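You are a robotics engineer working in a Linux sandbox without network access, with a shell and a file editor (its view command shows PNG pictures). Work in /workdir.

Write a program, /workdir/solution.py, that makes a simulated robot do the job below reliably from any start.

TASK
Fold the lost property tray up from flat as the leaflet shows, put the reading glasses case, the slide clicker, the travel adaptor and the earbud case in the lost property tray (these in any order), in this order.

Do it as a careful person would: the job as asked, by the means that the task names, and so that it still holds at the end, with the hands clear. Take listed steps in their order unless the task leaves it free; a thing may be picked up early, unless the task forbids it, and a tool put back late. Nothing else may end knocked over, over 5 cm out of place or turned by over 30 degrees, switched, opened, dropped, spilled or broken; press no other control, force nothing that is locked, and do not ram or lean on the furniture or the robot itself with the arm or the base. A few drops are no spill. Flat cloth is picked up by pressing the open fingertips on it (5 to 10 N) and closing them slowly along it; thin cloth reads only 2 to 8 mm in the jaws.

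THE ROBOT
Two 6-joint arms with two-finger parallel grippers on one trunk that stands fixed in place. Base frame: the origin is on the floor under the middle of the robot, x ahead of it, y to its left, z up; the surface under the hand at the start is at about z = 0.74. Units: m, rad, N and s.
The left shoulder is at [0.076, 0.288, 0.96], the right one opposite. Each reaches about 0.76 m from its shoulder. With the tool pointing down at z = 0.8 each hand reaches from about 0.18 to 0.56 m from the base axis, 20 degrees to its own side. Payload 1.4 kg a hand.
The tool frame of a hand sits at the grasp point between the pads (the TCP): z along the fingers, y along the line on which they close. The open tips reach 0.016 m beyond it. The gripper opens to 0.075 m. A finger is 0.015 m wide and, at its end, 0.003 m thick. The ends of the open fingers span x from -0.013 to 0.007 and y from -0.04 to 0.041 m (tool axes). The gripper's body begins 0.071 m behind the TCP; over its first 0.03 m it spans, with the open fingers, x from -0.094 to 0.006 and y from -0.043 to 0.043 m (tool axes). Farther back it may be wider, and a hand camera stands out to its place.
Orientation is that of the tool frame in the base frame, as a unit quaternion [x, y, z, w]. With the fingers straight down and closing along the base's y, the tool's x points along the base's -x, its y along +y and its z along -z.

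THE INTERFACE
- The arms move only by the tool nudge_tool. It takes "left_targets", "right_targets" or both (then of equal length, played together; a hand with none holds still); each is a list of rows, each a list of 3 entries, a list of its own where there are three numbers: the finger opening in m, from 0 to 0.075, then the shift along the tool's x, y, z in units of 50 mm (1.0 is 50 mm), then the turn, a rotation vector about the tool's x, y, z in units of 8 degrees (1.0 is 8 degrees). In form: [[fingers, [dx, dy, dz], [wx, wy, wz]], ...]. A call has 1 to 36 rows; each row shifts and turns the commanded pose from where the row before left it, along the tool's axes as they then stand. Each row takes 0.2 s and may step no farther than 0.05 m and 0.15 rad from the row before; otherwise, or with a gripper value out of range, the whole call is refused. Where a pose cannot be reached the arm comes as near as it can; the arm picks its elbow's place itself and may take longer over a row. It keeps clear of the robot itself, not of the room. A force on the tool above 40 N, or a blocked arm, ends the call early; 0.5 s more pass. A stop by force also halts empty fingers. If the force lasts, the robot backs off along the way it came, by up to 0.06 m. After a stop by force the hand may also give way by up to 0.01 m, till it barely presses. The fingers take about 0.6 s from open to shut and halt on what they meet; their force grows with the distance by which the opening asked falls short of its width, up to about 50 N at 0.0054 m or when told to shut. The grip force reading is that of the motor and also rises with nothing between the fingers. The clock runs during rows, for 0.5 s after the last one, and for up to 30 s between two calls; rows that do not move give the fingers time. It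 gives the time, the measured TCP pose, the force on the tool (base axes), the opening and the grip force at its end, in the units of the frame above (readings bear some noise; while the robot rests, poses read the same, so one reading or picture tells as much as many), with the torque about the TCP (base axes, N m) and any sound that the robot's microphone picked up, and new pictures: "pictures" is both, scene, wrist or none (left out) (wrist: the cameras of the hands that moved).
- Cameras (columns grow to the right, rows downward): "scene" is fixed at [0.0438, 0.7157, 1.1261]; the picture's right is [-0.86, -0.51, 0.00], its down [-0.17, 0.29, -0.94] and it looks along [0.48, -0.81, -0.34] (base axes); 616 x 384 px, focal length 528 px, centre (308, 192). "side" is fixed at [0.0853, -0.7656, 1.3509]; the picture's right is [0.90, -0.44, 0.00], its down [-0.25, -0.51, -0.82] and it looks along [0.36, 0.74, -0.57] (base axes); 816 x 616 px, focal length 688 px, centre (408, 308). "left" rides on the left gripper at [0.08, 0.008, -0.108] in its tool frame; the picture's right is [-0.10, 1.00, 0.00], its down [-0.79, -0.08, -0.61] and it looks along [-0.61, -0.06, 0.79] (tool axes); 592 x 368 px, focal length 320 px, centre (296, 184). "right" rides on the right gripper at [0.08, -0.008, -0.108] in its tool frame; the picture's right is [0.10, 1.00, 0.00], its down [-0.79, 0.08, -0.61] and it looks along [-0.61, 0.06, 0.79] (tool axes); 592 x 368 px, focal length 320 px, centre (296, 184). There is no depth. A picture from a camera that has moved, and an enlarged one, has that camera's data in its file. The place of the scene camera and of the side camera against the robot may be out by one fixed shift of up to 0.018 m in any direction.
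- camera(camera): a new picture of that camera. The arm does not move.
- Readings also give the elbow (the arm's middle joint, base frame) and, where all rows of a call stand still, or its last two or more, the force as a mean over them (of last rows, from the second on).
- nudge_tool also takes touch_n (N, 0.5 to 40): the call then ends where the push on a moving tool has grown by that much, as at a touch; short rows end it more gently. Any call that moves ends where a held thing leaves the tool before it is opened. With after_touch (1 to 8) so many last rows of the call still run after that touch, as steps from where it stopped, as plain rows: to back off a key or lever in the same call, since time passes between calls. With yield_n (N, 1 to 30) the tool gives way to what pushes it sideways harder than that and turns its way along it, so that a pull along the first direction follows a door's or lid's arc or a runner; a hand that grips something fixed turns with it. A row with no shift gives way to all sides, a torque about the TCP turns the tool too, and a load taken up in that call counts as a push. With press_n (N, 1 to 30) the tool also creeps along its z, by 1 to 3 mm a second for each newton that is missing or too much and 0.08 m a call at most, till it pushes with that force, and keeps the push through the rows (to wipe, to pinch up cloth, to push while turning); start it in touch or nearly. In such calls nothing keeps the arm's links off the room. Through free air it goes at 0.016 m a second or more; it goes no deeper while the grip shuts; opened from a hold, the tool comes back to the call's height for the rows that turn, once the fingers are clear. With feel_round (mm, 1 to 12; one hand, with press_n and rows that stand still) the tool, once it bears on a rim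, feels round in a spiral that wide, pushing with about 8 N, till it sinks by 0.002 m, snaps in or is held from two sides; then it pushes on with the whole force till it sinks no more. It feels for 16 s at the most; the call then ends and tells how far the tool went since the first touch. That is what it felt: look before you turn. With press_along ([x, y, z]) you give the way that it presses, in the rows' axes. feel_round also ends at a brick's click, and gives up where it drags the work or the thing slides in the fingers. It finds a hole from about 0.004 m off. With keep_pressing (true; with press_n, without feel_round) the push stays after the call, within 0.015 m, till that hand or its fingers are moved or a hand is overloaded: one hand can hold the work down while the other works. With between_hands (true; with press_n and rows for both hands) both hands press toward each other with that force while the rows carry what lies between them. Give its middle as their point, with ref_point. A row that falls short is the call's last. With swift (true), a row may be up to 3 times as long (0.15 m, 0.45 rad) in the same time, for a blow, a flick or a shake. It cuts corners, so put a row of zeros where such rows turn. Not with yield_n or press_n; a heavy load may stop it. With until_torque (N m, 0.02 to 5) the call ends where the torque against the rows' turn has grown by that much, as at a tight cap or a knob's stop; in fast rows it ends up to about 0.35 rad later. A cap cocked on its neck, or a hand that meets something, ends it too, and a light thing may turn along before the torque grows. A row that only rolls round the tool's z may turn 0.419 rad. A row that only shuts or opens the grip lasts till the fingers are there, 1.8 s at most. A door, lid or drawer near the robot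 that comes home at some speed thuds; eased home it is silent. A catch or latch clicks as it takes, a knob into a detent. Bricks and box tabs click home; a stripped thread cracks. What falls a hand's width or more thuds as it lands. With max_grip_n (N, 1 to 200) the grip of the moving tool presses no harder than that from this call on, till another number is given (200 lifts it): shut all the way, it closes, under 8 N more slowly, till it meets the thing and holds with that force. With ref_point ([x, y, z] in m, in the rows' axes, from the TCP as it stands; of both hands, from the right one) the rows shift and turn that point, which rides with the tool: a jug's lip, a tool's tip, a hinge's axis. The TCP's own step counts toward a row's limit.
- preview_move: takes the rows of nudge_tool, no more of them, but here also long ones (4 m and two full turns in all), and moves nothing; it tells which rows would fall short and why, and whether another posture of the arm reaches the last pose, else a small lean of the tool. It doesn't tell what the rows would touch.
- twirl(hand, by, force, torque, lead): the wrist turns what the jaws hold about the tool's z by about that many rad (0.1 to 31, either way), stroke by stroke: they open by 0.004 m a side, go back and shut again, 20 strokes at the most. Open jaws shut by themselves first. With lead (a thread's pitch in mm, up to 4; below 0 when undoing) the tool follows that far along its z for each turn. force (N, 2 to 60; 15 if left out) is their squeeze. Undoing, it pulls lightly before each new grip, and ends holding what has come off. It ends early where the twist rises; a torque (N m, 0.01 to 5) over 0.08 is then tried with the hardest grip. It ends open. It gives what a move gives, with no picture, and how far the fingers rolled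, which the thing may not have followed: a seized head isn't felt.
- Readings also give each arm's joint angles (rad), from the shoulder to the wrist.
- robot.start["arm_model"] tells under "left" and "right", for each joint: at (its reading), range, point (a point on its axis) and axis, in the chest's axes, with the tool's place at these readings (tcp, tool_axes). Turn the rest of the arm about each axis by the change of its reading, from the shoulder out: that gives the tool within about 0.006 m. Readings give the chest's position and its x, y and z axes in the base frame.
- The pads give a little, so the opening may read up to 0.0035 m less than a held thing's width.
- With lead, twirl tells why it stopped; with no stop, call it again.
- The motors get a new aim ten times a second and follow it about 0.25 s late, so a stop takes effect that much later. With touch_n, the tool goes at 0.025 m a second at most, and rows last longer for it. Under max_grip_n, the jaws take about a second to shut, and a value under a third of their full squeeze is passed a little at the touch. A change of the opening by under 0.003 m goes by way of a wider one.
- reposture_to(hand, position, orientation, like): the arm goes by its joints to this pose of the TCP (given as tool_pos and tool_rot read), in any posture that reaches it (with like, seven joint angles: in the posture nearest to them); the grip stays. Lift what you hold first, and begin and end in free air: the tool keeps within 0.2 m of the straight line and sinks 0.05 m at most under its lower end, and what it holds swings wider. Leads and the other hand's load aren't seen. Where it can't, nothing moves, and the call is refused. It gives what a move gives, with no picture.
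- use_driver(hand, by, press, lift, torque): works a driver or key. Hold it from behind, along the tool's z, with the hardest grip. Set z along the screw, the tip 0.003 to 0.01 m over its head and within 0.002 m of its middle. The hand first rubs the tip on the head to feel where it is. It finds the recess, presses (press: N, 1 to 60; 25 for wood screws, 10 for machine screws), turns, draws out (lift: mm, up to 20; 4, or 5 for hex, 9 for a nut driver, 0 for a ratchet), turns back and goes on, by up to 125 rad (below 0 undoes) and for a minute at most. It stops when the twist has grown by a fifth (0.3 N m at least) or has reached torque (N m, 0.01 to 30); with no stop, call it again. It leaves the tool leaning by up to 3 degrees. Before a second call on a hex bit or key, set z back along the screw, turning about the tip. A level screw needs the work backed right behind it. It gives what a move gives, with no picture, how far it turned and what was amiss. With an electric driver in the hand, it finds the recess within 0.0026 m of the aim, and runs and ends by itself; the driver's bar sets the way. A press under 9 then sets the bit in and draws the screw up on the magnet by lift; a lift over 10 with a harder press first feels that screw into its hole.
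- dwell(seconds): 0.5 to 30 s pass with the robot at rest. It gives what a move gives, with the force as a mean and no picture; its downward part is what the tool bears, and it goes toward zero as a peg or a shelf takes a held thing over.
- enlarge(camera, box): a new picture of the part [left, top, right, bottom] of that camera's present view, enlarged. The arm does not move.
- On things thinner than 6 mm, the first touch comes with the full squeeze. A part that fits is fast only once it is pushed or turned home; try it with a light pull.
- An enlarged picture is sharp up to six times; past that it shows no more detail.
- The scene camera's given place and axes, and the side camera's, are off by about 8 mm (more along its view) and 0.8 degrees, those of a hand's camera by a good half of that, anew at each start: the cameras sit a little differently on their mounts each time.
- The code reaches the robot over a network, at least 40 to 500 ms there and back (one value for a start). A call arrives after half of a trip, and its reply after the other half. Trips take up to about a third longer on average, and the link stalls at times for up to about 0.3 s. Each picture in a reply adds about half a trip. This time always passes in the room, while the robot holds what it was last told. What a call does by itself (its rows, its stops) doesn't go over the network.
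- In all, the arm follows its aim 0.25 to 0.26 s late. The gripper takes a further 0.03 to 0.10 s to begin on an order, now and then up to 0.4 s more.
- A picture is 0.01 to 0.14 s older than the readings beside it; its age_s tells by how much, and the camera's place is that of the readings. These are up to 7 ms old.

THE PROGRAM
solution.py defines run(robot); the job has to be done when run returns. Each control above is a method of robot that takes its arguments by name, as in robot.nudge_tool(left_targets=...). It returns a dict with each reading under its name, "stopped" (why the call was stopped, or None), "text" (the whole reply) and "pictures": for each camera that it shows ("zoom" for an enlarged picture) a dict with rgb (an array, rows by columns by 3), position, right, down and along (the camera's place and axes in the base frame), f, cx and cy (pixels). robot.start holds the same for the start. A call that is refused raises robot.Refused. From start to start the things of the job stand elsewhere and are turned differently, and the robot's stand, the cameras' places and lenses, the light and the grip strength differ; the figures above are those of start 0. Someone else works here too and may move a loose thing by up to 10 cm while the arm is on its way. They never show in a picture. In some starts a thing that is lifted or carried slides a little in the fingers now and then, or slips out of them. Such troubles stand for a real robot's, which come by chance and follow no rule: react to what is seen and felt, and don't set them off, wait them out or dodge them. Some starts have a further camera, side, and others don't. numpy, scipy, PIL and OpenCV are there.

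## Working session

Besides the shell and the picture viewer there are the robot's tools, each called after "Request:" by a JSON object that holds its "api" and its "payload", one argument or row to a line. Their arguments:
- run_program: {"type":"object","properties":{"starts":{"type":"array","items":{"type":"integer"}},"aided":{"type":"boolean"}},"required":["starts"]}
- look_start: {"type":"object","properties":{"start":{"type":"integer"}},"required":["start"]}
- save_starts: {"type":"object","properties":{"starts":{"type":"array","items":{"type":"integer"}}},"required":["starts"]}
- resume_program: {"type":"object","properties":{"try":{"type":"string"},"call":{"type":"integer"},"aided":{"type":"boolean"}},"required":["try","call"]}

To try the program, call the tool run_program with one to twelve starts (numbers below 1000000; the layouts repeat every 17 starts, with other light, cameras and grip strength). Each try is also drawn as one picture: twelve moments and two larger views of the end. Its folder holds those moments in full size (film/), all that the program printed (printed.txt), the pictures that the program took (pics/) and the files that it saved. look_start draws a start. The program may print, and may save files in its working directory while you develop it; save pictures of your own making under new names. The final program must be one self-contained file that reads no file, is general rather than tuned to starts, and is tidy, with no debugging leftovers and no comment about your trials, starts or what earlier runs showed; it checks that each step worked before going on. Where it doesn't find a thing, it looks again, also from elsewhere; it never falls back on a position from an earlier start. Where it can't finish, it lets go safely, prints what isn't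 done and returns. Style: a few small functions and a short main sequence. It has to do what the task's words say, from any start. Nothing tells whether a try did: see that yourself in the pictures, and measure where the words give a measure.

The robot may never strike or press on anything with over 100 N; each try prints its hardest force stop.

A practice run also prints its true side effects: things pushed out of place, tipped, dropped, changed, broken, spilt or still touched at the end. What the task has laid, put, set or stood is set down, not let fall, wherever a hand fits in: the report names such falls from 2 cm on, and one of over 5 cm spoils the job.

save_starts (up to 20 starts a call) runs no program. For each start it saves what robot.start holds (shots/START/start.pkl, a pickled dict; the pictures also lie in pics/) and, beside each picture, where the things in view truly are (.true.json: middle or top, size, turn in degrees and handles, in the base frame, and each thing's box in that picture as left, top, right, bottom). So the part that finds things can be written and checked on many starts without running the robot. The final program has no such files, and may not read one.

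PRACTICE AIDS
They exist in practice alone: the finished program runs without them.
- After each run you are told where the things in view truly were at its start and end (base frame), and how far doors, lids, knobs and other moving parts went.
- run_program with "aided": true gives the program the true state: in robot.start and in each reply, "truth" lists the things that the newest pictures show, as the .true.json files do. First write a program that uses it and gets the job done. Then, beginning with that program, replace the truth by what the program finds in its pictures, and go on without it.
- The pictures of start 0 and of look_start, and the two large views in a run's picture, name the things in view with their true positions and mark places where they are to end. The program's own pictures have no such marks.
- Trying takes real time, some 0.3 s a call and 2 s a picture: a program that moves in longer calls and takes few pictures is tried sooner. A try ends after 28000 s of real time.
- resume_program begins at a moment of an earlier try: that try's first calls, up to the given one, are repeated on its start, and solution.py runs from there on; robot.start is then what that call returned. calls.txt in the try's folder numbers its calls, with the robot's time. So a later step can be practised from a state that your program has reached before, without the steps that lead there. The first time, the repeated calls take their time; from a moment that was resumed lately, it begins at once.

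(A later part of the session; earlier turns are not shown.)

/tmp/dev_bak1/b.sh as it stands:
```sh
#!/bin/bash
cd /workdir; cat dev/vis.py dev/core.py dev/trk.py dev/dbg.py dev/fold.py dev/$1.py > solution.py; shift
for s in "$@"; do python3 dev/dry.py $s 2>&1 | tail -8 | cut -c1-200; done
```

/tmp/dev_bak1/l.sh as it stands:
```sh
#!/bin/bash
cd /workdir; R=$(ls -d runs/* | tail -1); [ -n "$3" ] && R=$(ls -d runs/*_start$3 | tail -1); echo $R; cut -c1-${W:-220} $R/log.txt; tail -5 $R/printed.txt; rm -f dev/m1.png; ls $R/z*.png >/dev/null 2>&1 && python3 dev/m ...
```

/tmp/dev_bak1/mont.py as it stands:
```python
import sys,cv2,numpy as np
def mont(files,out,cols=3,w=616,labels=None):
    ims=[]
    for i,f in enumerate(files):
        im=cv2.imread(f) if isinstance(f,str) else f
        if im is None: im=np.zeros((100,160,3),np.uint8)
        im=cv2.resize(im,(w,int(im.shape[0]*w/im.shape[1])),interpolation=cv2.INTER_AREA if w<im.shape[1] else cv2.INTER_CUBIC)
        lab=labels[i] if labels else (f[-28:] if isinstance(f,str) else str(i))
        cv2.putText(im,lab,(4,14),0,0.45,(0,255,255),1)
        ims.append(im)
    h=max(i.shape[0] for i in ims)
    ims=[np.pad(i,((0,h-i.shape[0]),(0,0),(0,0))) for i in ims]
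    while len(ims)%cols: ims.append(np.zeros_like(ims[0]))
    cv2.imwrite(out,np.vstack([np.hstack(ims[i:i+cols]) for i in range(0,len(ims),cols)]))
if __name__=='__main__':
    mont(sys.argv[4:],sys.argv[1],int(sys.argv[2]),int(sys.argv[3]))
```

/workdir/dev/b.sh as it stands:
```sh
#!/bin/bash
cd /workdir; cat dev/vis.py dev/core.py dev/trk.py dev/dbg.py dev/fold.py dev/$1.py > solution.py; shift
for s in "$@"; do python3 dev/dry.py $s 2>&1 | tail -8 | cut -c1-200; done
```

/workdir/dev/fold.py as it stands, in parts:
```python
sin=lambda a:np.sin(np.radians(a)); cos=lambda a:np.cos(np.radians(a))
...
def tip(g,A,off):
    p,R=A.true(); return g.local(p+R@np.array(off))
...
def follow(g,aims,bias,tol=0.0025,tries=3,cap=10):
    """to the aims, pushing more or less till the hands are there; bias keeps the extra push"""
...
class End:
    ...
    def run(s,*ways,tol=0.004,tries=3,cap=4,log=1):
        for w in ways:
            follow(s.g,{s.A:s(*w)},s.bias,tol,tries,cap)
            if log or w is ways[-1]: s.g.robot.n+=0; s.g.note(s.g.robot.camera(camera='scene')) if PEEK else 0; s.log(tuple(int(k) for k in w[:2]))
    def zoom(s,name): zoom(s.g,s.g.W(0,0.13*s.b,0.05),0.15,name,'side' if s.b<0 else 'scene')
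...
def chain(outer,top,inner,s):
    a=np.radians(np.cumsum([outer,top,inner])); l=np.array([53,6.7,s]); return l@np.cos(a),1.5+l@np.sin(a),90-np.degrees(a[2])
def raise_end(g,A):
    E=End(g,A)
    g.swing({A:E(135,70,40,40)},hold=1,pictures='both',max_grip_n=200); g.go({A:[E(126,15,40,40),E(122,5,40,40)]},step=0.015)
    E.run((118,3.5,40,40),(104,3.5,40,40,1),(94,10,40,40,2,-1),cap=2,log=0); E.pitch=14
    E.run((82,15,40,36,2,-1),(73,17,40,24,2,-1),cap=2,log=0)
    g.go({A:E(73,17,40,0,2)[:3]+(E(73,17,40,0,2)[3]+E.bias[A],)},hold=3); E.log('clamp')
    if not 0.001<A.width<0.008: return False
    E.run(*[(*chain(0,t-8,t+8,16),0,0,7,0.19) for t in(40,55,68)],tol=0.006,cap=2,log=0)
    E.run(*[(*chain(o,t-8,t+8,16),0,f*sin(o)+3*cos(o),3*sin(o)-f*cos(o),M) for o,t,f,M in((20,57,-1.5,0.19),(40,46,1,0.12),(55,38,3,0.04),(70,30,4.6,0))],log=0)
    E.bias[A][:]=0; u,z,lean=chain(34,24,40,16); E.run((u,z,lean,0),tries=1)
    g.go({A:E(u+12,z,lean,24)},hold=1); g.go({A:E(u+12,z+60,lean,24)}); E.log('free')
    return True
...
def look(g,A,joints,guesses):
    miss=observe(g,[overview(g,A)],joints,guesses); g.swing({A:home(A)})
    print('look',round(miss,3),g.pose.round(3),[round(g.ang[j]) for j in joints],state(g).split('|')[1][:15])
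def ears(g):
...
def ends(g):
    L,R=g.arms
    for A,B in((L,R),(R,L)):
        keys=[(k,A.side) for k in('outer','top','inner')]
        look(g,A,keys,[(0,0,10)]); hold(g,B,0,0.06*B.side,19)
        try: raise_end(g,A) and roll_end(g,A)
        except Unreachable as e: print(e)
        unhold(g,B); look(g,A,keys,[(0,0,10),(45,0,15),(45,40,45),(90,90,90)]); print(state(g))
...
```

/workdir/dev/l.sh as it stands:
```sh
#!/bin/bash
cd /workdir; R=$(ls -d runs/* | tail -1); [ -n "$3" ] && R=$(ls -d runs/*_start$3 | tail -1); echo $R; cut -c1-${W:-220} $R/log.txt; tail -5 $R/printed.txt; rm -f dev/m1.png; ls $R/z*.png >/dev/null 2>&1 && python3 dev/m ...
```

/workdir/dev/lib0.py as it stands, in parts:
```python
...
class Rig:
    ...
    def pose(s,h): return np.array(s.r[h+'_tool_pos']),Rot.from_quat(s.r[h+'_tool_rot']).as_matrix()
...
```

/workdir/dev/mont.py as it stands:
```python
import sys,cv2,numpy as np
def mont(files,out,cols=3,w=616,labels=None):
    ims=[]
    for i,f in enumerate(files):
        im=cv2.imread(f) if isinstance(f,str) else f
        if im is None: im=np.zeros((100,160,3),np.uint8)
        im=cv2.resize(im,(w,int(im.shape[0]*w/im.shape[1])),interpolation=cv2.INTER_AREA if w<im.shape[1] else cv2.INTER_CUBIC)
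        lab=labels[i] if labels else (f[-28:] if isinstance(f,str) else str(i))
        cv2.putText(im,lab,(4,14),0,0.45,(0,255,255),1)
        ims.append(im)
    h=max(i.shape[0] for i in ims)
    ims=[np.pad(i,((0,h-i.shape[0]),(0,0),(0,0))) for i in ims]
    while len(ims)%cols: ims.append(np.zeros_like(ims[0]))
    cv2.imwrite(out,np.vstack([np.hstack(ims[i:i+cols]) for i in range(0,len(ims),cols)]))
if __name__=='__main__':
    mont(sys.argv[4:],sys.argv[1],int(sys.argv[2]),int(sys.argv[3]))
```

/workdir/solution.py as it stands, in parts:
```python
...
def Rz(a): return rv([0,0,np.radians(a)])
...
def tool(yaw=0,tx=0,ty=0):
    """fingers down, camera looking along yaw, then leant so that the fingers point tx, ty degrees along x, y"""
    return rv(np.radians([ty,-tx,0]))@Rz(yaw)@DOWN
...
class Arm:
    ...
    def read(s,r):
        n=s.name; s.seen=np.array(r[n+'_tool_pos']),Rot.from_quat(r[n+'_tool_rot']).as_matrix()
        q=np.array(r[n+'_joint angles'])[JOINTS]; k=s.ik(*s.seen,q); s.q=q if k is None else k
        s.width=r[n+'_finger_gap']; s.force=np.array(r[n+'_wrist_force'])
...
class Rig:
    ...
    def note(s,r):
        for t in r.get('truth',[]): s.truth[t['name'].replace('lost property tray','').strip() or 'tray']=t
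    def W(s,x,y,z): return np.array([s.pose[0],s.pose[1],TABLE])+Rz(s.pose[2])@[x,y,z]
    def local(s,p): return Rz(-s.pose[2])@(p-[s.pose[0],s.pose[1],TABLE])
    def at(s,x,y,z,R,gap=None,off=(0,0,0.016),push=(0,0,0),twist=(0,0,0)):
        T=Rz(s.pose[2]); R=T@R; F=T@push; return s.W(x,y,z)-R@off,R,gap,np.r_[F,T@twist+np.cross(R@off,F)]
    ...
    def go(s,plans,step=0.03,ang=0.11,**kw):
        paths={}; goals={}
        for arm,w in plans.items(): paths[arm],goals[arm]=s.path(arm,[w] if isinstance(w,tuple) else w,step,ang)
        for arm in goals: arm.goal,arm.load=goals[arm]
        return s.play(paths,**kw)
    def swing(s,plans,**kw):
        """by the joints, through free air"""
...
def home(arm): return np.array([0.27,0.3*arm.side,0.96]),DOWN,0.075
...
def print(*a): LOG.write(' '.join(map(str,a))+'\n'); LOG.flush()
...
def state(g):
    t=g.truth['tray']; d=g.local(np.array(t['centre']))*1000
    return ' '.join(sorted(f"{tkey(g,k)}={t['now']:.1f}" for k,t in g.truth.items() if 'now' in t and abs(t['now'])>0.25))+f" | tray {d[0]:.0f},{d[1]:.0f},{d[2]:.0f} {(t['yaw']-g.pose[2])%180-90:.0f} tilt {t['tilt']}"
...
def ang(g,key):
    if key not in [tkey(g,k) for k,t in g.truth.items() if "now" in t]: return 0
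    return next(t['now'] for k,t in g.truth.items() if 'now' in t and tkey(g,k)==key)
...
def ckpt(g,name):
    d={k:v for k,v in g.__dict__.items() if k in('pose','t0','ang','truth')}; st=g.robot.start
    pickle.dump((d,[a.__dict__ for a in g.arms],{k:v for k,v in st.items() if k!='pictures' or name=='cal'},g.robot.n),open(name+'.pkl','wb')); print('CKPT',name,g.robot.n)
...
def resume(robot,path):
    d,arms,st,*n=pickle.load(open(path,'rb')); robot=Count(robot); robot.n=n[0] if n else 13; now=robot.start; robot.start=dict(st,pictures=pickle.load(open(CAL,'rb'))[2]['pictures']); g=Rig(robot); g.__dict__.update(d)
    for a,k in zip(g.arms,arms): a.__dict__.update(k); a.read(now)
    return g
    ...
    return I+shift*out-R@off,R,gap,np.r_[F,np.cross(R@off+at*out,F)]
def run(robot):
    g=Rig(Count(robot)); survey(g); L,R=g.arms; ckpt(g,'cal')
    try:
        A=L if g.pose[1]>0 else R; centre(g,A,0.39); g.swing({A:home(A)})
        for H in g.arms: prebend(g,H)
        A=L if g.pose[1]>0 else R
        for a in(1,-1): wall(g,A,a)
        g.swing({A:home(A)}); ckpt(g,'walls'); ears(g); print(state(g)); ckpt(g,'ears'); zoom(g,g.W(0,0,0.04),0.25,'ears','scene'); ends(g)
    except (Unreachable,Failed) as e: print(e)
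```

```bash
cd /workdir; for r in 061_start4 061_start11; do echo == $r; sed -n '/CKPT ears/,$p' runs/$r/log.txt | cut -c1-150; done; sed -n '1,/CKPT ears/p' runs/061_start4/log.txt | cut -c1-170; python3 dev/mont.py dev/m1.png 3 520 runs/061_start4/z*.png
```

```text
== 061_start4
CKPT ears 408
look 0.038 [ 0.394 -0.006 -1.251] [2, -1, 11]  tray 8,3,1 -1 
 (94, 10) (94,11,41) g40 b(-0,-0) 2 4 21 | 77 74 77 77 y3
 (73, 17) (73,20,41) g24 b(-2,-1) 11 7 24 | 77 74 77 77 y3
 clamp (69,21,41) g2 b(-2,-1) 10 10 30 | 77 74 77 77 y3
 (44, 18) (46,30,-47) g2 b(-2,2) 17 10 110 | 77 78 101 100 y3
 (7, 70) (7,68,-40) g2 b(-4,-1) 73 2 56 | 77 72 84 83 y2
 (45, 52) (45,52,-8) g2 b(-0,-0) 37 1 60 | 77 72 77 77 y3
 free (56,111,-8) g24 b(-0,-0) 34 1 60 | 77 72 77 77 y3
 (84, 27) (82,26,58) g46 b(-0,-0) 34 1 60 | 74 72 77 77 y3
 (47, 36) (46,34,58) g46 b(-0,-0) 49 3 75 | 74 72 77 77 y3
 (21, 35) (19,34,58) g45 b(-4,0) 65 4 85 | 74 71 81 80 y3
 (12, 39) (10,40,44) g44 b(-4,0) 76 5 87 | 74 71 89 95 y3
 (5, 38) (-4,43,27) g42 b(-4,3) 94 4 87 | 74 77 112 119 y3
 (3, 31) (-6,51,14) g38 b(-0,4) 95 14 79 | 74 79 114 121 y3
 (2, 20) (-4,56,6) g37 b(4,4) 94 16 80 | 74 80 115 122 y2
 (2, 13) (-4,56,4) g35 b(4,4) 93 3 96 | 74 82 112 120 y2
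 (2, 12) (-4,56,4) g32 b(4,4) 93 -2 103 | 74 83 111 119 y2
 pinch (-4,56,5) g32 b(4,4) 92 1 102 | 74 84 111 118 y2
 press (-3,52,4) g30 b(4,4) 92 1 102 | 74 84 110 118 y2
 open (-2,50,4) g34 b(4,4) 92 13 91 | 74 85 104 118 y2
F=73.7 N=73.9 eFL=78.1 eFR=76.8 eNL=77.2 eNR=77.2 iL=62.8 iR=11.4 oL=53.3 oR=0.4 tL=4.5 | tray 9,2,1 -1 tilt 0
look 0.033 [ 0.394 -0.017 -1.904] [43, 1, 32]  tray 9,13,1 -0
F=76.7 N=73.9 eFL=78.1 eFR=76.8 eNL=77.2 eNR=77.2 iL=62.8 iR=11.4 oL=53.2 oR=0.4 tL=4.5 | tray 9,13,1 -0 tilt 0
SEARCH 0.072 0.081
look 0.072 [ 0.393  0.    -1.172] [0, -1, 11]  tray 11,-5,1 -
 (94, 10) (93,10,41) g40 b(1,1) 3 5 21 | 77 74 77 77 y4
 (73, 17) (74,18,40) g24 b(-0,0) 11 8 25 | 77 74 77 77 y4
 clamp (71,18,41) g2 b(-0,0) 10 10 29 | 77 74 77 77 y4
 (44, 18) (52,31,-48) g2 b(2,2) 19 10 109 | 77 74 99 103 y4
 (7, 70) (1,70,-38) g2 b(-2,4) 89 -1 40 | 77 74 89 89 y3
 (45, 52) (48,50,-9) g2 b(0,-0) 40 0 58 | 77 74 77 78 y3
 free (61,107,-9) g24 b(0,-0) 40 0 58 | 77 71 77 78 y3
 (84, 27) (84,25,58) g46 b(2,-0) 40 0 58 | 73 71 77 78 y3
 (47, 36) (47,34,58) g46 b(2,-0) 56 2 67 | 73 71 77 77 y3
 (21, 35) (19,38,59) g45 b(0,0) 73 3 73 | 73 71 84 83 y3
 (12, 39) (10,39,44) g44 b(-4,-2) 85 3 78 | 73 71 90 95 y3
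 (5, 38) (2,45,27) g42 b(1,4) 94 10 76 | 73 71 102 107 y3
 (3, 31) (1,53,14) g39 b(4,4) 93 14 77 | 73 71 104 108 y3
 (2, 20) (2,55,5) g37 b(4,4) 93 12 84 | 73 71 103 107 y3
 (2, 13) (2,54,2) g34 b(4,4) 92 2 101 | 73 71 100 104 y3
 (2, 12) (2,56,2) g27 b(4,4) 92 -3 109 | 73 71 99 102 y3
 pinch (3,27,1) g9 b(4,4) 91 54 123 | 73 71 90 90 y3
 press (2,27,1) g9 b(4,4) 90 59 120 | 73 71 90 90 y3
 open (10,8,0) g34 b(4,4) 89 44 112 | 73 71 90 90 y3
F=73.4 N=73.9 eFL=77.0 eFR=89.5 eNL=77.2 eNR=77.5 iL=98.0 iR=69.6 oL=35.8 oR=53.4 tL=8.5 tR=28.4 | tray 12,-2,1 0 tilt 0
SEARCH 0.087 0.088
look 0.087 [ 0.392  0.013 -0.062] [42, 7, 19]  tray 13,-16,1 
F=73.4 N=73.9 eFL=76.9 eFR=78.1 eNL=77.1 eNR=77.4 iL=62.8 iR=69.5 oL=48.4 oR=53.2 tL=4.6 tR=28.4 | tray 13,-16,1 -1 tilt 0
== 061_start11
CKPT ears 384
look 0.029 [0.397 0.013 0.54 ] [2, 0, 12]  tray -6,-5,1 -
 (94, 10) (93,9,40) g41 b(-0,2) 3 4 21 | 77 73 75 77 y-5
 (73, 17) (73,17,40) g24 b(-1,0) 10 6 25 | 77 73 75 77 y-5
 clamp (69,19,40) g2 b(-1,0) 9 9 31 | 77 73 75 77 y-5
 (44, 18) (45,29,-46) g2 b(-2,2) 19 9 108 | 77 71 95 78 y-5
 (7, 70) (2,66,-38) g2 b(-4,-4) 78 1 50 | 77 70 86 85 y-5
 (45, 52) (43,52,-7) g2 b(-0,-1) 40 1 57 | 77 70 78 78 y-5
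 free (57,109,-8) g24 b(-0,-1) 40 1 57 | 77 70 78 78 y-5
 (84, 27) (84,25,58) g46 b(-0,-0) 40 1 57 | 74 70 78 78 y-5
 (47, 36) (46,34,58) g46 b(-1,-1) 55 2 69 | 74 70 78 78 y-5
 (21, 35) (20,36,58) g45 b(-4,0) 65 4 82 | 74 70 81 80 y-5
 (12, 39) (11,40,44) g44 b(-4,0) 75 5 86 | 74 70 85 93 y-5
 (5, 38) (-3,43,28) g43 b(-4,3) 94 4 86 | 74 75 108 118 y-5
 (3, 31) (-6,51,15) g39 b(-0,4) 95 12 80 | 74 78 111 122 y-5
 (2, 20) (-5,55,7) g36 b(4,4) 94 15 80 | 74 79 112 122 y-5
 (2, 13) (-5,56,4) g34 b(4,4) 94 5 93 | 74 81 110 121 y-5
 (2, 12) (-5,56,4) g31 b(4,4) 93 -3 102 | 74 82 109 120 y-5
 pinch (-6,57,5) g28 b(4,4) 93 -1 102 | 74 83 108 119 y-5
 press (-5,52,5) g28 b(4,4) 92 -1 103 | 74 84 108 119 y-5
 open (-1,50,4) g33 b(4,4) 92 15 89 | 74 86 109 121 y-5
F=73.8 N=73.0 eFL=78.3 eFR=78.0 eNL=77.7 eNR=77.2 iL=61.9 iR=7.9 oL=53.7 oR=0.4 tL=3.9 tR=-0.4 | tray -3,-5,1 -3 tilt 0
look 0.034 [ 0.397  0.001 -0.381] [42, 1, 30]  tray -4,6,1 -2
F=76.6 N=73.0 eFL=78.2 eFR=78.0 eNL=77.7 eNR=77.2 iL=61.9 iR=7.9 oL=53.6 oR=0.4 tL=3.9 tR=-0.4 | tray -4,6,1 -2 tilt 0
look 0.06 [ 0.396  0.02  -0.961] [1, -1, 7]  tray -3,-13,1 
STOP the force on the tool  raise_end:598<ends:638 [[2, -1, 18], [-4, -3, 4]] row 1 (right
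 (94, 10) (92,12,41) g40 b(-2,-1) 2 1 9 | 76 73 78 77 y-4
 (73, 17) (72,16,40) g24 b(1,2) 6 4 14 | 76 73 78 77 y-7
 clamp (63,23,42) g2 b(1,2) 4 13 31 | 76 73 78 77 y-2
 (44, 18) (40,30,-44) g2 b(-2,2) 7 7 120 | 76 73 96 104 y-1
 (7, 70) (6,69,-39) g2 b(-1,-1) 53 4 72 | 76 73 78 77 y-12
 (45, 52) (42,50,-8) g2 b(-1,-1) 23 2 72 | 76 73 78 77 y-6
 free (56,109,-8) g24 b(-1,-1) 23 1 68 | 76 73 78 77 y-5
 (84, 27) (84,26,59) g46 b(0,-0) 23 1 68 | 76 73 78 77 y-5
 (47, 36) (48,32,58) g46 b(0,-0) 30 3 81 | 76 73 78 77 y-7
 (21, 35) (18,36,59) g45 b(0,-0) 46 4 91 | 76 73 78 77 y-8
 (12, 39) (8,39,44) g45 b(-4,-2) 58 5 97 | 75 73 79 83 y-8
 (5, 38) (-3,47,29) g43 b(-4,4) 76 5 97 | 76 73 99 106 y-8
 (3, 31) (-17,48,18) g40 b(-4,4) 92 4 98 | 84 73 119 126 y-8
 (2, 20) (-18,54,11) g38 b(-4,4) 92 4 99 | 84 85 119 125 y-8
 (2, 13) (-18,55,9) g36 b(-4,4) 92 -8 110 | 84 85 104 123 y-8
 (2, 12) (-19,57,9) g35 b(-4,4) 92 -12 115 | 84 85 103 121 y-8
 pinch (-16,56,8) g35 b(-4,4) 92 -9 112 | 84 85 102 121 y-9
 press (-14,53,8) g34 b(-4,4) 92 -8 112 | 84 85 102 120 y-9
 open (-13,48,8) g38 b(-4,4) 92 -3 107 | 84 85 102 120 y-9
F=76.6 N=73.0 eFL=77.6 eFR=101.6 eNL=77.7 eNR=77.4 iL=97.7 iR=68.0 oL=47.0 oR=91.9 tL=8.1 tR=1.4 | tray -0,7,1 -1 tilt 0
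SEARCH 0.121 0.117
look 0.117 [ 0.395  0.051 -0.018] [41, 2, 27]  tray 0,-25,1 -
F=76.6 N=73.4 eFL=77.5 eFR=78.1 eNL=76.4 eNR=77.3 iL=61.9 iR=67.9 oL=50.7 oR=52.4 tL=3.9 tR=1.4 | tray 0,-25,1 -1 tilt 0
CAL [ 0.3917 -0.0027  7.0858] 1473 1629 0.2 [2, 2]
CKPT cal 13
drag [ 0.39   -0.0027  0.    ] [ 0.39  -0.004  2.776]
iL l -0/58/17 -0/58/17 13/51/9 34/47/12 36/47/12
iR r -0/58/14 -0/58/14 11/54/10 33/47/12 35/47/12
F l 1/48/4 1/48/16 0/30/0
F l 0/49/5 0/48/16 0/33/0
STOP the force on the tool  step:440<release:462<wall:532 [[-4, 2, 12], [-6, 0, 22]] row 3 (left 
F l 1/50/10 2/50/9 10/50/10
F r 0/48/0 0/34/6
drag [ 0.385  -0.0026  0.    ] [ 0.391 -0.004  1.149]
F l 0/49/4 0/49/15 0/24/0
F l 1/49/4 1/48/16 9/48/16
F r 11/49/12 10/49/12 19/50/12 28/50/12 39/48/13 49/48/12 59/48/12 70/48/12 72/48/12
STOP the held thing left th step:440<seize:449<wall:534 [[0, 0, 1], [1, 0, 22]] row 8 (right
STOP the force on the tool  step:440<release:462<wall:536 [[0, 0, 0], [-2, 0, 25]] row 2 (right
F r 37/43/0 39/37/14
STOP the held thing left th step:440<seize:449<wall:534 [[1, 0, 1], [6, 2, 21]] row 8 (right
F r 42/42/0 49/32/11
F r 49/38/4 62/26/5 96/3/37 110/2/60 123/2/60 138/3/60 144/5/60 81/2/60
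F done 77.85870426523302
N l 3/50/17 3/50/14 12/50/14
N r 12/50/12 12/50/11 22/50/11 32/48/14 42/48/13 51/48/12 60/48/11
drag [0.408  0.0033 0.    ] [0.405 0.001 0.494]
N r 27/46/12 27/46/13 37/46/13 47/46/12 57/45/14 67/45/13 75/44/13 c81/35/17 c89/26/20 c124/9/3 c134/2/23 136/2/60 83/2/60
N done 73.64607528940772
CKPT walls 344
look 0.028 [ 0.394 -0.002 -0.975] [-1, -5]  tray 9,0,2 -0 
eNL 12°/2mm/59N/(-1,1,0) 151°/2mm/60N/(-1,-2,1) -> 77.2
eFL 1°/2mm/60N/(2,-1,1) 151°/2mm/60N/(-4,2,0) -> 77.0
look 0.03 [ 0.394 -0.003 -1.015] [74, 73]  tray 8,2,1 0 t
look 0.019 [ 0.392 -0.002 -0.815] [0, -5]  tray 9,1,1 -0 
eNR 13°/2mm/60N/(1,0,-0) 152°/2mm/60N/(2,4,2) -> 77.5
eFR 2°/2mm/60N/(1,1,2) 151°/2mm/60N/(-5,-3,-0) -> 76.9
look 0.026 [ 0.391 -0.002 -1.095] [0, 25]  tray 11,-0,1 -
eNR 77°/0mm/46N/(-2,1,0) -> 77.3
look 0.027 [ 0.392 -0.002 -1.16 ] [75, 74]  tray 10,-2,1 -
F=76.7 N=73.9 eFL=76.7 eFR=76.8 eNL=76.9 eNR=77.3 iL=12.6 iR=11.4 oL=0.6 oR=0.4 tL=-0.7 | tray 10,-2,1 -1 tilt 0
CKPT ears 408
```

View /workdir/dev/m1.png

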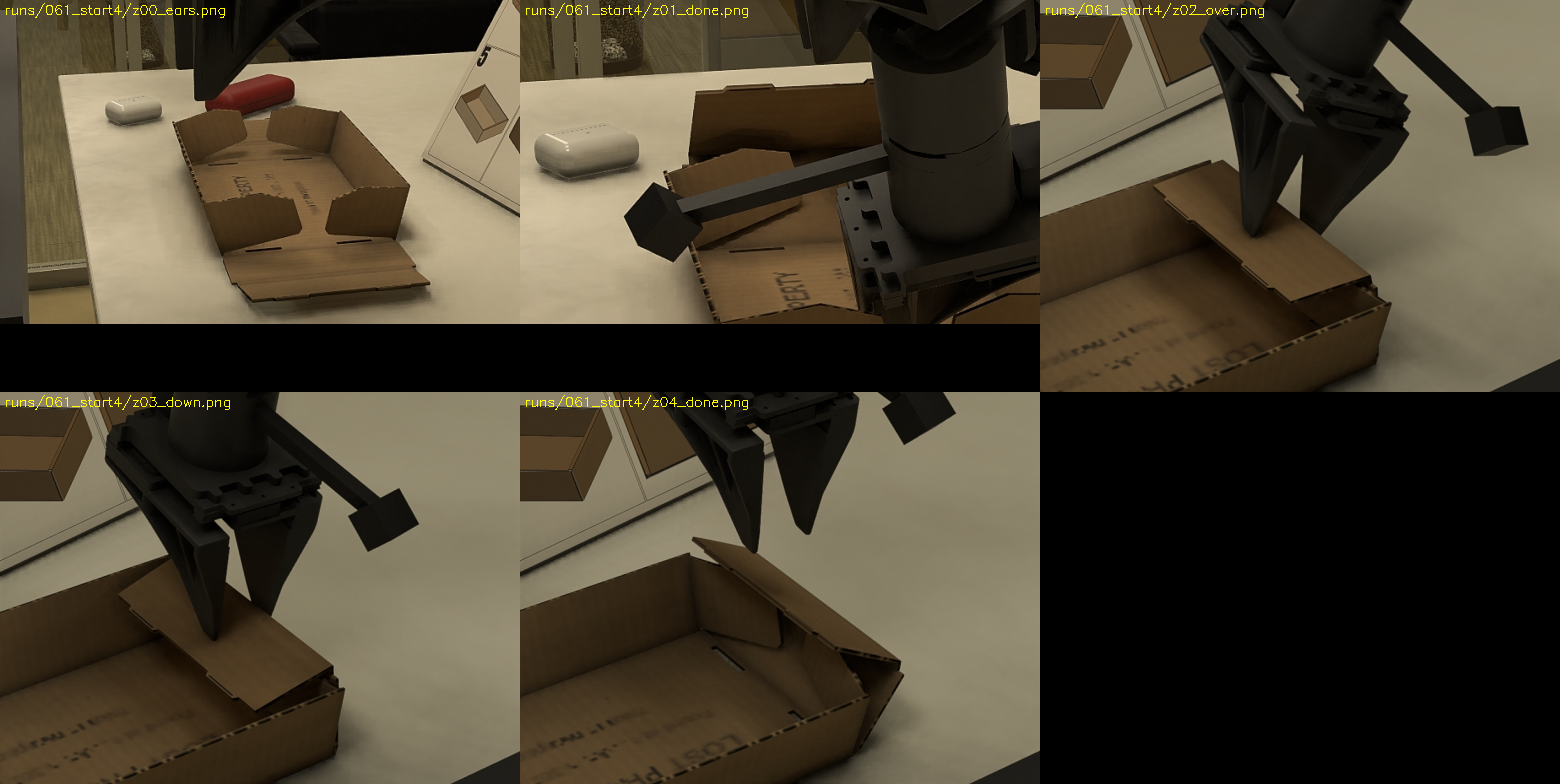

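```bash
cd /workdir; python3 - <<'E'
p='dev/fold.py'; s=open(p).read()
a=s.index("    E.run(*[(*chain(0,t-8,t+8,16)"); b=s.index("    g.go({A:E(u+12,z,lean,24)}")
s=s[:a]+'''    def way(o,t,i,across,along,M=0.05): return (*chain(o,t,i,16),0,across*sin(o)+along*cos(o),along*sin(o)-across*cos(o),M)
    E.run(way(30,8,22,1.5,0),way(55,8,20,2,0),way(78,8,20,2.5,0),log=0)
    E.run(way(92,12,18,6,2,0),way(92,28,18,8,4,0),way(72,48,18,2,9),way(50,70,18,-1,10),way(30,90,18,-2,8),cap=2,tries=2)
    E.bias[A][:]=0; u,z,lean=chain(45,45,12,16); E.run((u,z,lean,0),tries=1)
'''+s[b:]
s+='''def flatten(g,top=164):
    """both long walls pushed over from outside, one by each hand, so that they spring back upright"""
    bias={A:np.zeros(6) for A in g.arms}
    def P(A,th,clear=0,F=0,up=0,s=0.04):
        a=A.side; clear+=0.0015; x=0.0765+s*cos(th)+clear*sin(th); z=0.0015+s*sin(th)-clear*cos(th)+up
        return g.at(a*x,0.012*a,z,tool(0,12 if a>0 else 22,-28*a),0.002,(0.0075*a,0,0.016),push=(-a*F*sin(th),0,F*cos(th)))
    g.swing({A:P(A,75,0.025,up=0.07) for A in g.arms}); g.go({A:P(A,75,0.018) for A in g.arms})
    for th in(90,105,120,135,150,top):
        follow(g,{A:P(A,th,0,0.13*(min(th,140)-75)) for A in g.arms},bias,0.004 if th<top else 0.0025,4,12); g.note(g.robot.camera(camera='scene'))
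        print(' flat',th,round(ang(g,'F')),round(ang(g,'N')),[((Rz(-g.pose[2])@bias[A][:3]).round().tolist(),((tip(g,A,(0.0075*A.side,0,0.016))-g.local(P(A,th)[0]+P(A,th)[1]@[0.0075*A.side,0,0.016]))*1e3).round().tolist()) for A in g.arms],state(g).split('|')[1])
    zoom(g,g.W(0,0,0.04),0.25,'flat','scene')
    for th in(135,105): g.go({A:P(A,th,0,0.13*(th-90)) for A in g.arms})
    g.go({A:[P(A,85,0.015),P(A,85,0.02,up=0.07)] for A in g.arms}); g.swing({A:home(A) for A in g.arms})
'''
open(p,'w').write(s)
open('dev/e32.py','w').write('''def run(robot):
    g=resume(robot,'/workdir/runs/061_start4/walls.pkl'); L,R=g.arms
    try:
        look(g,L,[('wall',1),('wall',-1)],[(75,75)]); print(state(g)); flatten(g); look(g,L,[('wall',1),('wall',-1)],[(88,88)]); print(state(g))
        ears(g); print(state(g)); ckpt(g,'ears'); ends(g)
    except (Unreachable,Failed) as e: print(e)
''')
E
dev/b.sh e32; python3 -c "import ast;ast.parse(open('solution.py').read())"
```

```text
(no output)
```

Request:
{"api": "resume_program", "payload": {
  "try": "061_start4",
  "call": 344,
  "aided": true
}}

```text
start 4: the program ran to its end; ended at 929 s after 275 calls; force stops 3, the hardest at 40 N; side effects: none; picture: runs/062_start4/film.png
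truly, at the start (base frame, m): lost property tray middle [0.401, -0.001, 0.741], turned 97.0 degrees; reading glasses case middle [0.439, 0.33, 0.756], turned -54.0 degrees; lost property tray inside top [0.397, -0.002, 0.743], turned 97.0 degrees; slide clicker middle [0.426, -0.485, 0.75], turned 120.0 degrees; travel adaptor middle [0.309, -0.352, 0.759], turned -102.0 degrees; earbud case middle [0.292, 0.314, 0.752], turned 23.0 degrees; lost property tray right back ear middle [0.282, 0.14, 0.741], turned to 0.0 degrees (shut 90.0, open 0.0); lost property tray right outer wall middle [0.384, 0.148, 0.741], turned to 0.0 degrees (shut 90.0, open 0.0); lost property tray right wall top middle [0.38, 0.177, 0.741], turned to 0.0 degrees (shut 90.0, open 0.0); lost property tray right inner wall middle [0.377, 0.207, 0.741], turned to 0.0 degrees (shut 90.0, open 0.0); lost property tray back wall middle [0.299, -0.013, 0.741], turned to 0.0 degrees (shut 90.0, open 0.0); lost property tray right front ear middle [0.485, 0.164, 0.741], turned to 0.0 degrees (shut 90.0, open 0.0); lost property tray left back ear middle [0.318, -0.166, 0.741], turned to 0.0 degrees (shut 90.0, open 0.0); lost property tray front wall middle [0.504, 0.011, 0.741], turned to 0.0 degrees (shut 90.0, open 0.0); lost property tray left wall top middle [0.422, -0.18, 0.741], turned to 0.0 degrees (shut 90.0, open 0.0); lost property tray left outer wall middle [0.419, -0.15, 0.741], turned to 0.0 degrees (shut 90.0, open 0.0)
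truly, at the end (base frame, m): lost property tray middle [0.432, 0.103, 0.741], turned 93.0 degrees; reading glasses case middle [0.444, 0.301, 0.756], turned -66.0 degrees; lost property tray inside top [0.428, 0.103, 0.743], turned 93.0 degrees; slide clicker middle [0.426, -0.485, 0.75], turned 120.0 degrees; travel adaptor middle [0.309, -0.352, 0.759], turned -102.0 degrees; earbud case middle [0.292, 0.314, 0.752], turned 23.0 degrees; lost property tray right inner wall middle [0.422, 0.274, 0.812], turned to 17.9 degrees (shut 90.0, open 0.0); lost property tray right back ear middle [0.369, 0.228, 0.778], turned to 76.0 degrees (shut 90.0, open 0.0); lost property tray right wall top middle [0.423, 0.262, 0.785], turned to 1.2 degrees (shut 90.0, open 0.0); lost property tray right outer wall middle [0.424, 0.243, 0.762], turned to 50.3 degrees (shut 90.0, open 0.0); lost property tray right front ear middle [0.48, 0.235, 0.778], turned to 75.6 degrees (shut 90.0, open 0.0); lost property tray back wall middle [0.345, 0.098, 0.766], turned to 67.1 degrees (shut 90.0, open 0.0); lost property tray left inner wall middle [0.443, -0.089, 0.783], turned to 38.8 degrees (shut 90.0, open 0.0); lost property tray left back ear middle [0.384, -0.028, 0.778], turned to 76.3 degrees (shut 90.0, open 0.0); lost property tray left wall top middle [0.442, -0.074, 0.758], turned to 6.3 degrees (shut 90.0, open 0.0); lost property tray front wall middle [0.518, 0.108, 0.766], turned to 67.4 degrees (shut 90.0, open 0.0)
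truly, parts that move: lost property tray right back ear turns from 90 (shut) to 0 (open) degrees: 0 at the start, -2 to 151.5 on the way, 76 at the end; lost property tray right outer wall turns from 90 (shut) to 0 (open) degrees: 0 at the start, -0.2 to 98.2 on the way, 50.3 at the end; lost property tray right wall top turns from 90 (shut) to 0 (open) degrees: 0 at the start, -5.7 to 15 on the way, 1.2 at the end; lost property tray right inner wall turns from 90 (shut) to 0 (open) degrees: 0 at the start, -26.8 to 76.2 on the way, 17.9 at the end; lost property tray back wall turns from 90 (shut) to 0 (open) degrees: 0 at the start, 0 to 136.5 on the way, 67.1 at the end; lost property tray right front ear turns from 90 (shut) to 0 (open) degrees: 0 at the start, -18.4 to 150.8 on the way, 75.6 at the end; lost property tray left back ear turns from 90 (shut) to 0 (open) degrees: 0 at the start, -2.4 to 151.7 on the way, 76.3 at the end; lost property tray front wall turns from 90 (shut) to 0 (open) degrees: 0 at the start, 0 to 143.5 on the way, 67.4 at the end
```

```bash
cd /workdir; W=150 dev/l.sh 3 520
```

```text
runs/062_start4
look 0.029 [ 0.394 -0.002 -0.912] [77, 74]  tray 9,-0,2 -0
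F=75.6 N=73.6 eFL=-5.3 eFR=-5.2 eNL=-1.2 iL=12.6 iR=11.3 oR=0.7 tL=-0.7 tR=0.3 | tray 9,-0,2 -0 tilt 0
STOP  flatten:655 [[-14, 5, 0], [1, 0, 1]] row 3 (row 3  the arm would meet the robot's bo
STOP  flatten:657 [[0, 0, 3], [3, 2, 0]] row 1 (row 1  the arm would meet the robot's bo
STOP  flatten:657 [[14, -5, -3], [0, 0, 2]] row 1 (row 1  the arm would meet the robot's bo
STOP  flatten:657 [[3, 0, -1], [-2, -1, 1]] row 8 (row 8  the arm would meet the robot's bo
 flat 90 76 74 [([3.0, -1.0, -1.0], [-10.0, -4.0, 5.0]), ([-11.0, -10.0, 10.0], [-6.0, -13.0, -10.0])]  tray -15,2,1 -0 tilt 0
STOP  flatten:657 [[-2, 1, 0], [1, 1, -2]] row 1 (row 1  the arm would meet the robot's bo
STOP  flatten:657 [[0, 1, 3], [2, 1, -1]] row 1 (row 1  the arm would meet the robot's bo
 flat 105 76 73 [([5.0, -1.0, 0.0], [3.0, -0.0, 5.0]), ([-2.0, 2.0, -3.0], [-6.0, -2.0, -1.0])]  tray -25,0,1 2 tilt 0
 flat 120 76 73 [([6.0, -2.0, 2.0], [-0.0, -2.0, -0.0]), ([-5.0, 0.0, 3.0], [-2.0, -1.0, -2.0])]  tray -37,-1,1 3 tilt 0
 flat 135 76 73 [([7.0, -2.0, 4.0], [0.0, -2.0, -0.0]), ([-4.0, 1.0, 4.0], [1.0, -1.0, -1.0])]  tray -40,-1,1 4 tilt 0
 flat 150 76 73 [([5.0, -2.0, 6.0], [-1.0, 1.0, -2.0]), ([-3.0, 1.0, 6.0], [5.0, -0.0, 1.0])]  tray -40,-1,1 4 tilt 0
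 flat 164 78 73 [([3.0, -2.0, 5.0], [-3.0, -1.0, -1.0]), ([1.0, 2.0, 3.0], [2.0, -1.0, -1.0])]  tray -48,-0,1 4 tilt 0
STOP  flatten:661 [[-4, 1, 0], [5, 2, -3]] row 1 (row 1  the arm would meet the robot's bo
SEARCH 0.973 0.036
look 0.036 [0.326 0.008 7.866] [84, 71]  tray -5,-6,2 0
F=76.3 N=72.9 eFL=-5.2 eFR=-5.1 eNL=-1.1 iL=12.6 iR=11.3 tL=-0.7 tR=0.3 | tray -5,-6,2 0 tilt 0
drag [0.405  0.0079 0.    ] [0.388 0.003 3.023]
look 0.03 [0.386 0.002 2.894] [-1, -5]  tray 8,-0,1 0 
eNL 12°/2mm/60N/(-1,0,2) 152°/2mm/60N/(2,-6,2) -> 77.2
eFL 2°/2mm/60N/(2,-2,2) 151°/2mm/60N/(-4,1,1) -> 76.8
look 0.032 [0.386 0.003 3.108] [74, 72]  tray 8,1,1 -0 
look 0.014 [0.384 0.003 3.336] [0, -5]  tray 10,2,1 -0
eNR 12°/2mm/60N/(-1,-0,1) 152°/2mm/60N/(5,6,1) -> 77.3
eFR 3°/2mm/60N/(3,1,1) 151°/2mm/60N/(-7,-3,-1) -> 77.1
drag [0.405  0.0026 0.    ] [0.403 0.005 0.343]
look 0.017 [0.402 0.006 0.316] [75, 74]  tray 10,-3,1 -
F=76.3 N=73.7 eFL=76.4 eFR=76.8 eNL=76.8 eNR=77.1 iL=12.6 iR=11.4 oR=0.4 tL=-0.7 | tray 10,-3,1 -0 tilt 0
CKPT ears 468
look 0.029 [0.405 0.001 0.316] [2, -1, 11]  tray 7,1,1 -0 
 (94, 10) (94,8,41) g40 b(-1,-1) 4 2 17 | 76 74 76 77 y1
 (73, 17) (74,18,41) g24 b(2,2) 7 9 28 | 76 74 76 77 y1
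 clamp (69,17,41) g2 b(2,2) 6 11 33 | 76 74 76 77 y1
 (7, 75) (8,74,-16) g2 b(-3,-3) 75 7 24 | 76 71 85 84 y1
 (-11, 74) (-17,74,-31) g2 b(-2,-2) 96 6 19 | 76 71 110 108 y1
STOP  raise_end:604<ends:639 [[1, 4, 1], [1, 0, 19]] row 3 (row 3  the arm would meet the other arm;
STOP  raise_end:604<ends:639 [[-5, 9, 2], [2, 0, 19]] row 1 (row 1  the arm would meet the other arm;
 (-17, 70) (-26,69,-40) g2 b(-2,-1) 98 10 24 | 76 69 117 114 y0
STOP  raise_end:604<ends:639 [[-4, 8, 2], [2, 0, 19]] row 1 (row 1  the arm would meet the other arm;
STOP  raise_end:604<ends:639 [[-4, 8, 3], [1, 0, 18]] row 1 (row 1  the arm would meet the other arm;
 (1, 68) (-26,69,-40) g2 b(-2,2) 98 10 24 | 76 68 115 113 y0
STOP  raise_end:604<ends:639 [[-4, 8, 4], [2, 0, 20]] row 1 (row 1  the arm would meet the other arm;
STOP  raise_end:604<ends:639 [[-6, 10, 3], [1, -2, 20]] row 1 (row 1  the arm would meet the other arm;
 (18, 58) (-26,69,-40) g2 b(-2,2) 98 10 24 | 76 68 114 112 y0
STOP  raise_end:604<ends:639 [[-4, 8, 3], [2, 0, 20]] row 1 (row 1  the arm would meet the other arm;
STOP  raise_end:604<ends:639 [[0, 4, 5], [2, 0, 20]] row 2 (row 2  the arm would meet the other arm;
 (30, 44) (-25,68,-40) g2 b(-2,2) 97 10 25 | 76 67 108 108 y0
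 (34, 61) (47,33,-15) g2 b(2,-4) 15 15 76 | 76 67 77 77 y0
 free (38,81,-8) g24 b(2,-4) 50 4 37 | 76 67 77 77 y0
 (84, 27) (58,29,71) g46 b(-4,-4) 28 5 46 | 76 67 77 77 y0
 (47, 36) (46,28,69) g46 b(-4,-4) 27 7 51 | 76 67 76 77 y-5
 (21, 35) (-4,21,69) g44 b(-4,-4) 62 -1 -19 | 76 67 84 83 y-14
 (12, 39) (-15,13,52) g44 b(-4,-4) 82 -6 -27 | 76 68 86 86 y-14
 (5, 38) (-21,17,33) g43 b(-4,-4) 96 -2 -23 | 76 68 106 105 y-14
STOP the held thing left th roll_end:614<ends:639 [[1, 7, 12], [0, -4, 24]] row 3 (left 
 (3, 31) (2,24,11) g39 b(-4,-4) 66 6 23 | 68 68 79 79 y-38
 (2, 20) (13,18,2) g51 b(-2,-4) 63 9 40 | 68 68 78 78 y-33
 (2, 13) (-0,19,1) g34 b(-3,3) 65 10 40 | 68 68 79 79 y-34
 (2, 12) (-0,18,1) g34 b(-4,4) 64 11 42 | 68 68 78 78 y-34
 pinch (1,16,3) g34 b(-4,4) 61 11 45 | 68 68 77 77 y-34
 press (-2,10,4) g35 b(-4,4) 56 12 57 | 68 68 77 77 y-32
 open (5,17,1) g35 b(-4,4) 64 8 44 | 68 68 78 78 y-30
F=67.6 N=67.4 eFL=76.8 eFR=75.6 eNL=77.2 eNR=75.9 iL=18.5 iR=11.4 oL=51.4 oR=0.6 tL=1.5 | tray 34,-34,1 5 tilt 0
look 0.037 [ 0.432 -0.043  4.391] [39, 0, 24]  tray 8,10,1 1 
F=67.6 N=67.4 eFL=76.8 eFR=75.6 eNL=77.2 eNR=75.9 iL=18.5 iR=11.5 oL=51.3 oR=0.6 tL=1.5 | tray 8,10,1 1 tilt 0
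look 0.038 [ 0.431 -0.036  4.635] [2, 1, 11]  tray 9,4,1 0 t
 (94, 10) (91,11,39) g40 b(0,-0) 5 2 16 | 68 67 76 76 y-4
 (73, 17) (71,18,39) g24 b(2,2) 10 7 24 | 68 67 76 76 y-4
 clamp (65,19,39) g2 b(2,2) 8 10 31 | 68 67 76 76 y-4
 (7, 75) (8,74,-18) g2 b(-3,-4) 73 8 26 | 68 67 82 82 y-3
 (-11, 74) (-19,72,-33) g2 b(-2,-2) 96 6 20 | 68 67 106 106 y-3
STOP the arm was blocked; t raise_end:604<ends:639 [[-1, 0, 20], [-6, -7, 1]] row 3 (row 3  the arm would meet the other arm;
 (-17, 70) (-35,72,-40) g2 b(-2,0) 95 9 27 | 67 67 101 101 y-17
STOP  raise_end:604<ends:639 [[0, 4, 4], [2, 2, 10]] row 1 (row 1  the arm would meet the other arm;
 (1, 68) (-13,64,-45) g2 b(-2,1) 69 17 49 | 67 67 80 80 y-18
STOP  raise_end:604<ends:639 [[0, 4, 4], [-3, -5, 11]] row 1 (row 1  the arm would meet the other arm;
STOP  raise_end:604<ends:639 [[1, 6, 5], [0, -1, 10]] row 1 (row 1  the arm would meet the other arm;
 (18, 58) (-13,64,-45) g2 b(-2,2) 69 17 49 | 67 67 80 80 y-17
STOP  raise_end:604<ends:639 [[0, 5, 4], [1, 0, 9]] row 1 (row 1  the arm would meet the other arm;
STOP  raise_end:604<ends:639 [[1, 6, 4], [0, 0, 11]] row 1 (row 1  the arm would meet the other arm;
 (30, 44) (-13,64,-45) g2 b(-2,2) 69 17 50 | 67 67 80 80 y-17
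 (34, 61) (36,22,-10) g2 b(0,-4) 5 16 80 | 67 67 77 77 y-17
 free (38,68,-6) g24 b(0,-4) 38 6 41 | 67 67 77 77 y-14
STOP the force on the tool  roll_end:612<ends:639 [[1, 3, 2], [-6, -2, 10]] row 3 (right
 (84, 27) (81,29,58) g46 b(-1,-3) 29 6 39 | 67 67 77 77 y-17
 (47, 36) (45,35,58) g46 b(-2,-3) 33 6 39 | 67 67 77 77 y-41
 (21, 35) (15,37,60) g45 b(-4,-3) 34 6 40 | 67 67 76 77 y-67
 (12, 39) (4,38,44) g44 b(-4,-4) 33 7 40 | 67 67 76 77 y-86
 (5, 38) (2,25,24) g42 b(-4,-4) 30 6 39 | 67 67 76 76 y-94
 (3, 31) (10,13,8) g39 b(-4,-4) 20 7 46 | 67 67 76 76 y-107
 (2, 20) (8,2,0) g36 b(-2,-4) 7 7 43 | 67 67 76 76 y-130
 (2, 13) (8,2,-3) g30 b(-1,-4) 17 6 38 | 67 67 76 76 y-130
 (2, 12) (-1,1,-1) g18 b(-2,-4) 17 6 38 | 67 67 76 76 y-130
 pinch (-8,1,-0) g0 b(-2,-4) 17 6 38 | 67 67 76 76 y-130
 press (-9,2,0) g0 b(-2,-4) 17 6 38 | 67 67 76 76 y-130
 open (9,3,-1) g34 b(-2,-4) 17 6 39 | 67 67 76 76 y-139
F=67.4 N=67.1 eFL=75.6 eFR=76.0 eNL=76.0 eNR=76.3 iL=18.2 iR=38.8 oL=50.3 oR=17.0 tL=1.3 tR=6.3 | tray 13,139,1 -2 tilt 0
SEARCH 0.177 0.789
look 0.177 [0.436 0.002 7.457] [90, 90, 90]  tray 9,100,1 -
F=67.4 N=67.1 eFL=75.6 eFR=76.0 eNL=76.0 eNR=76.3 iL=17.9 iR=38.8 oL=50.3 oR=17.0 tL=1.2 tR=6.3 | tray 9,100,1 -4 tilt 0
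```

```bash
cd /workdir; ls -l --time-style=full-iso runs/062_start4 runs/061_start4 runs/061_start11 runs/062_start4/pics | cut -c30-110 | awk 'NR<45 || NR%12==0' | cut -c1-90; tail -3 runs/062_start4/calls.txt | cut -c1-200; uptime
```

```text
6036 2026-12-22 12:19:28.073466615 +0000 cal.pkl
1986 1970-01-01 00:00:00.000000000 +0000 calls.txt
0361 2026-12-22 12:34:01.205336946 +0000 ears.pkl
4096 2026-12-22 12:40:41.993513176 +0000 film
5436 1970-01-01 00:00:00.000000000 +0000 film.png
4702 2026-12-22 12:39:56.761511522 +0000 log.txt
4096 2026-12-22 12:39:52.745655283 +0000 pics
   0 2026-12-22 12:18:47.164431647 +0000 printed.txt
6825 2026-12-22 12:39:53.329511397 +0000 shots.pkl
2297 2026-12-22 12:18:46.580308632 +0000 solution.py
0407 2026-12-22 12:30:53.936167878 +0000 walls.pkl
8295 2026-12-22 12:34:03.193498600 +0000 z00_ears.png
1025 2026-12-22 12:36:44.689504502 +0000 z01_done.png
8120 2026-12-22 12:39:01.393509499 +0000 z02_over.png
1650 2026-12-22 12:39:21.593510237 +0000 z03_down.png
6494 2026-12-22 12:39:41.633510970 +0000 z04_done.png



5965 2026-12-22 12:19:25.453466519 +0000 cal.pkl
2355 1970-01-01 00:00:00.000000000 +0000 calls.txt
0348 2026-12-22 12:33:26.449817848 +0000 ears.pkl
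4096 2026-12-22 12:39:44.173511062 +0000 film
9282 1970-01-01 00:00:00.000000000 +0000 film.png
4941 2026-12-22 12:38:52.057509158 +0000 log.txt
4096 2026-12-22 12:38:48.296802464 +0000 pics
   0 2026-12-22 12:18:48.124190600 +0000 printed.txt
5434 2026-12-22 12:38:48.889509042 +0000 shots.pkl
2297 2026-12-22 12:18:47.597243541 +0000 solution.py
0348 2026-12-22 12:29:54.870409159 +0000 walls.pkl
6981 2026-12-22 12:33:28.501497332 +0000 z00_ears.png
3079 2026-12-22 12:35:50.121502508 +0000 z01_done.png
5769 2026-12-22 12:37:58.493507200 +0000 z02_over.png
2194 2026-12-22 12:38:15.909507836 +0000 z03_down.png
8769 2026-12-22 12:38:37.137508612 +0000 z04_done.png



033 1970-01-01 00:00:00.000000000 +0000 calls.txt
427 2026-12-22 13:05:35.816288938 +0000 ears.pkl
096 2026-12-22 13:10:45.741579101 +0000 film
502 1970-01-01 00:00:00.000000000 +0000 film.png
930 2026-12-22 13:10:01.589577487 +0000 shots.pkl
99 1970-01-01 00:00:00.000000000 +0000 400_scene.json
00 1970-01-01 00:00:00.000000000 +0000 424_zoom.json
01 1970-01-01 00:00:00.000000000 +0000 517_right.json
99 1970-01-01 00:00:00.000000000 +0000 592_scene.json
01 1970-01-01 00:00:00.000000000 +0000 652_zoom.json
617 921.0 s nudge_tool
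618 924.7 s nudge_tool
619 928.7 s nudge_tool
 13:13:11 up  1:01,  0 users,  load average: 0.04, 0.02, 0.00
```

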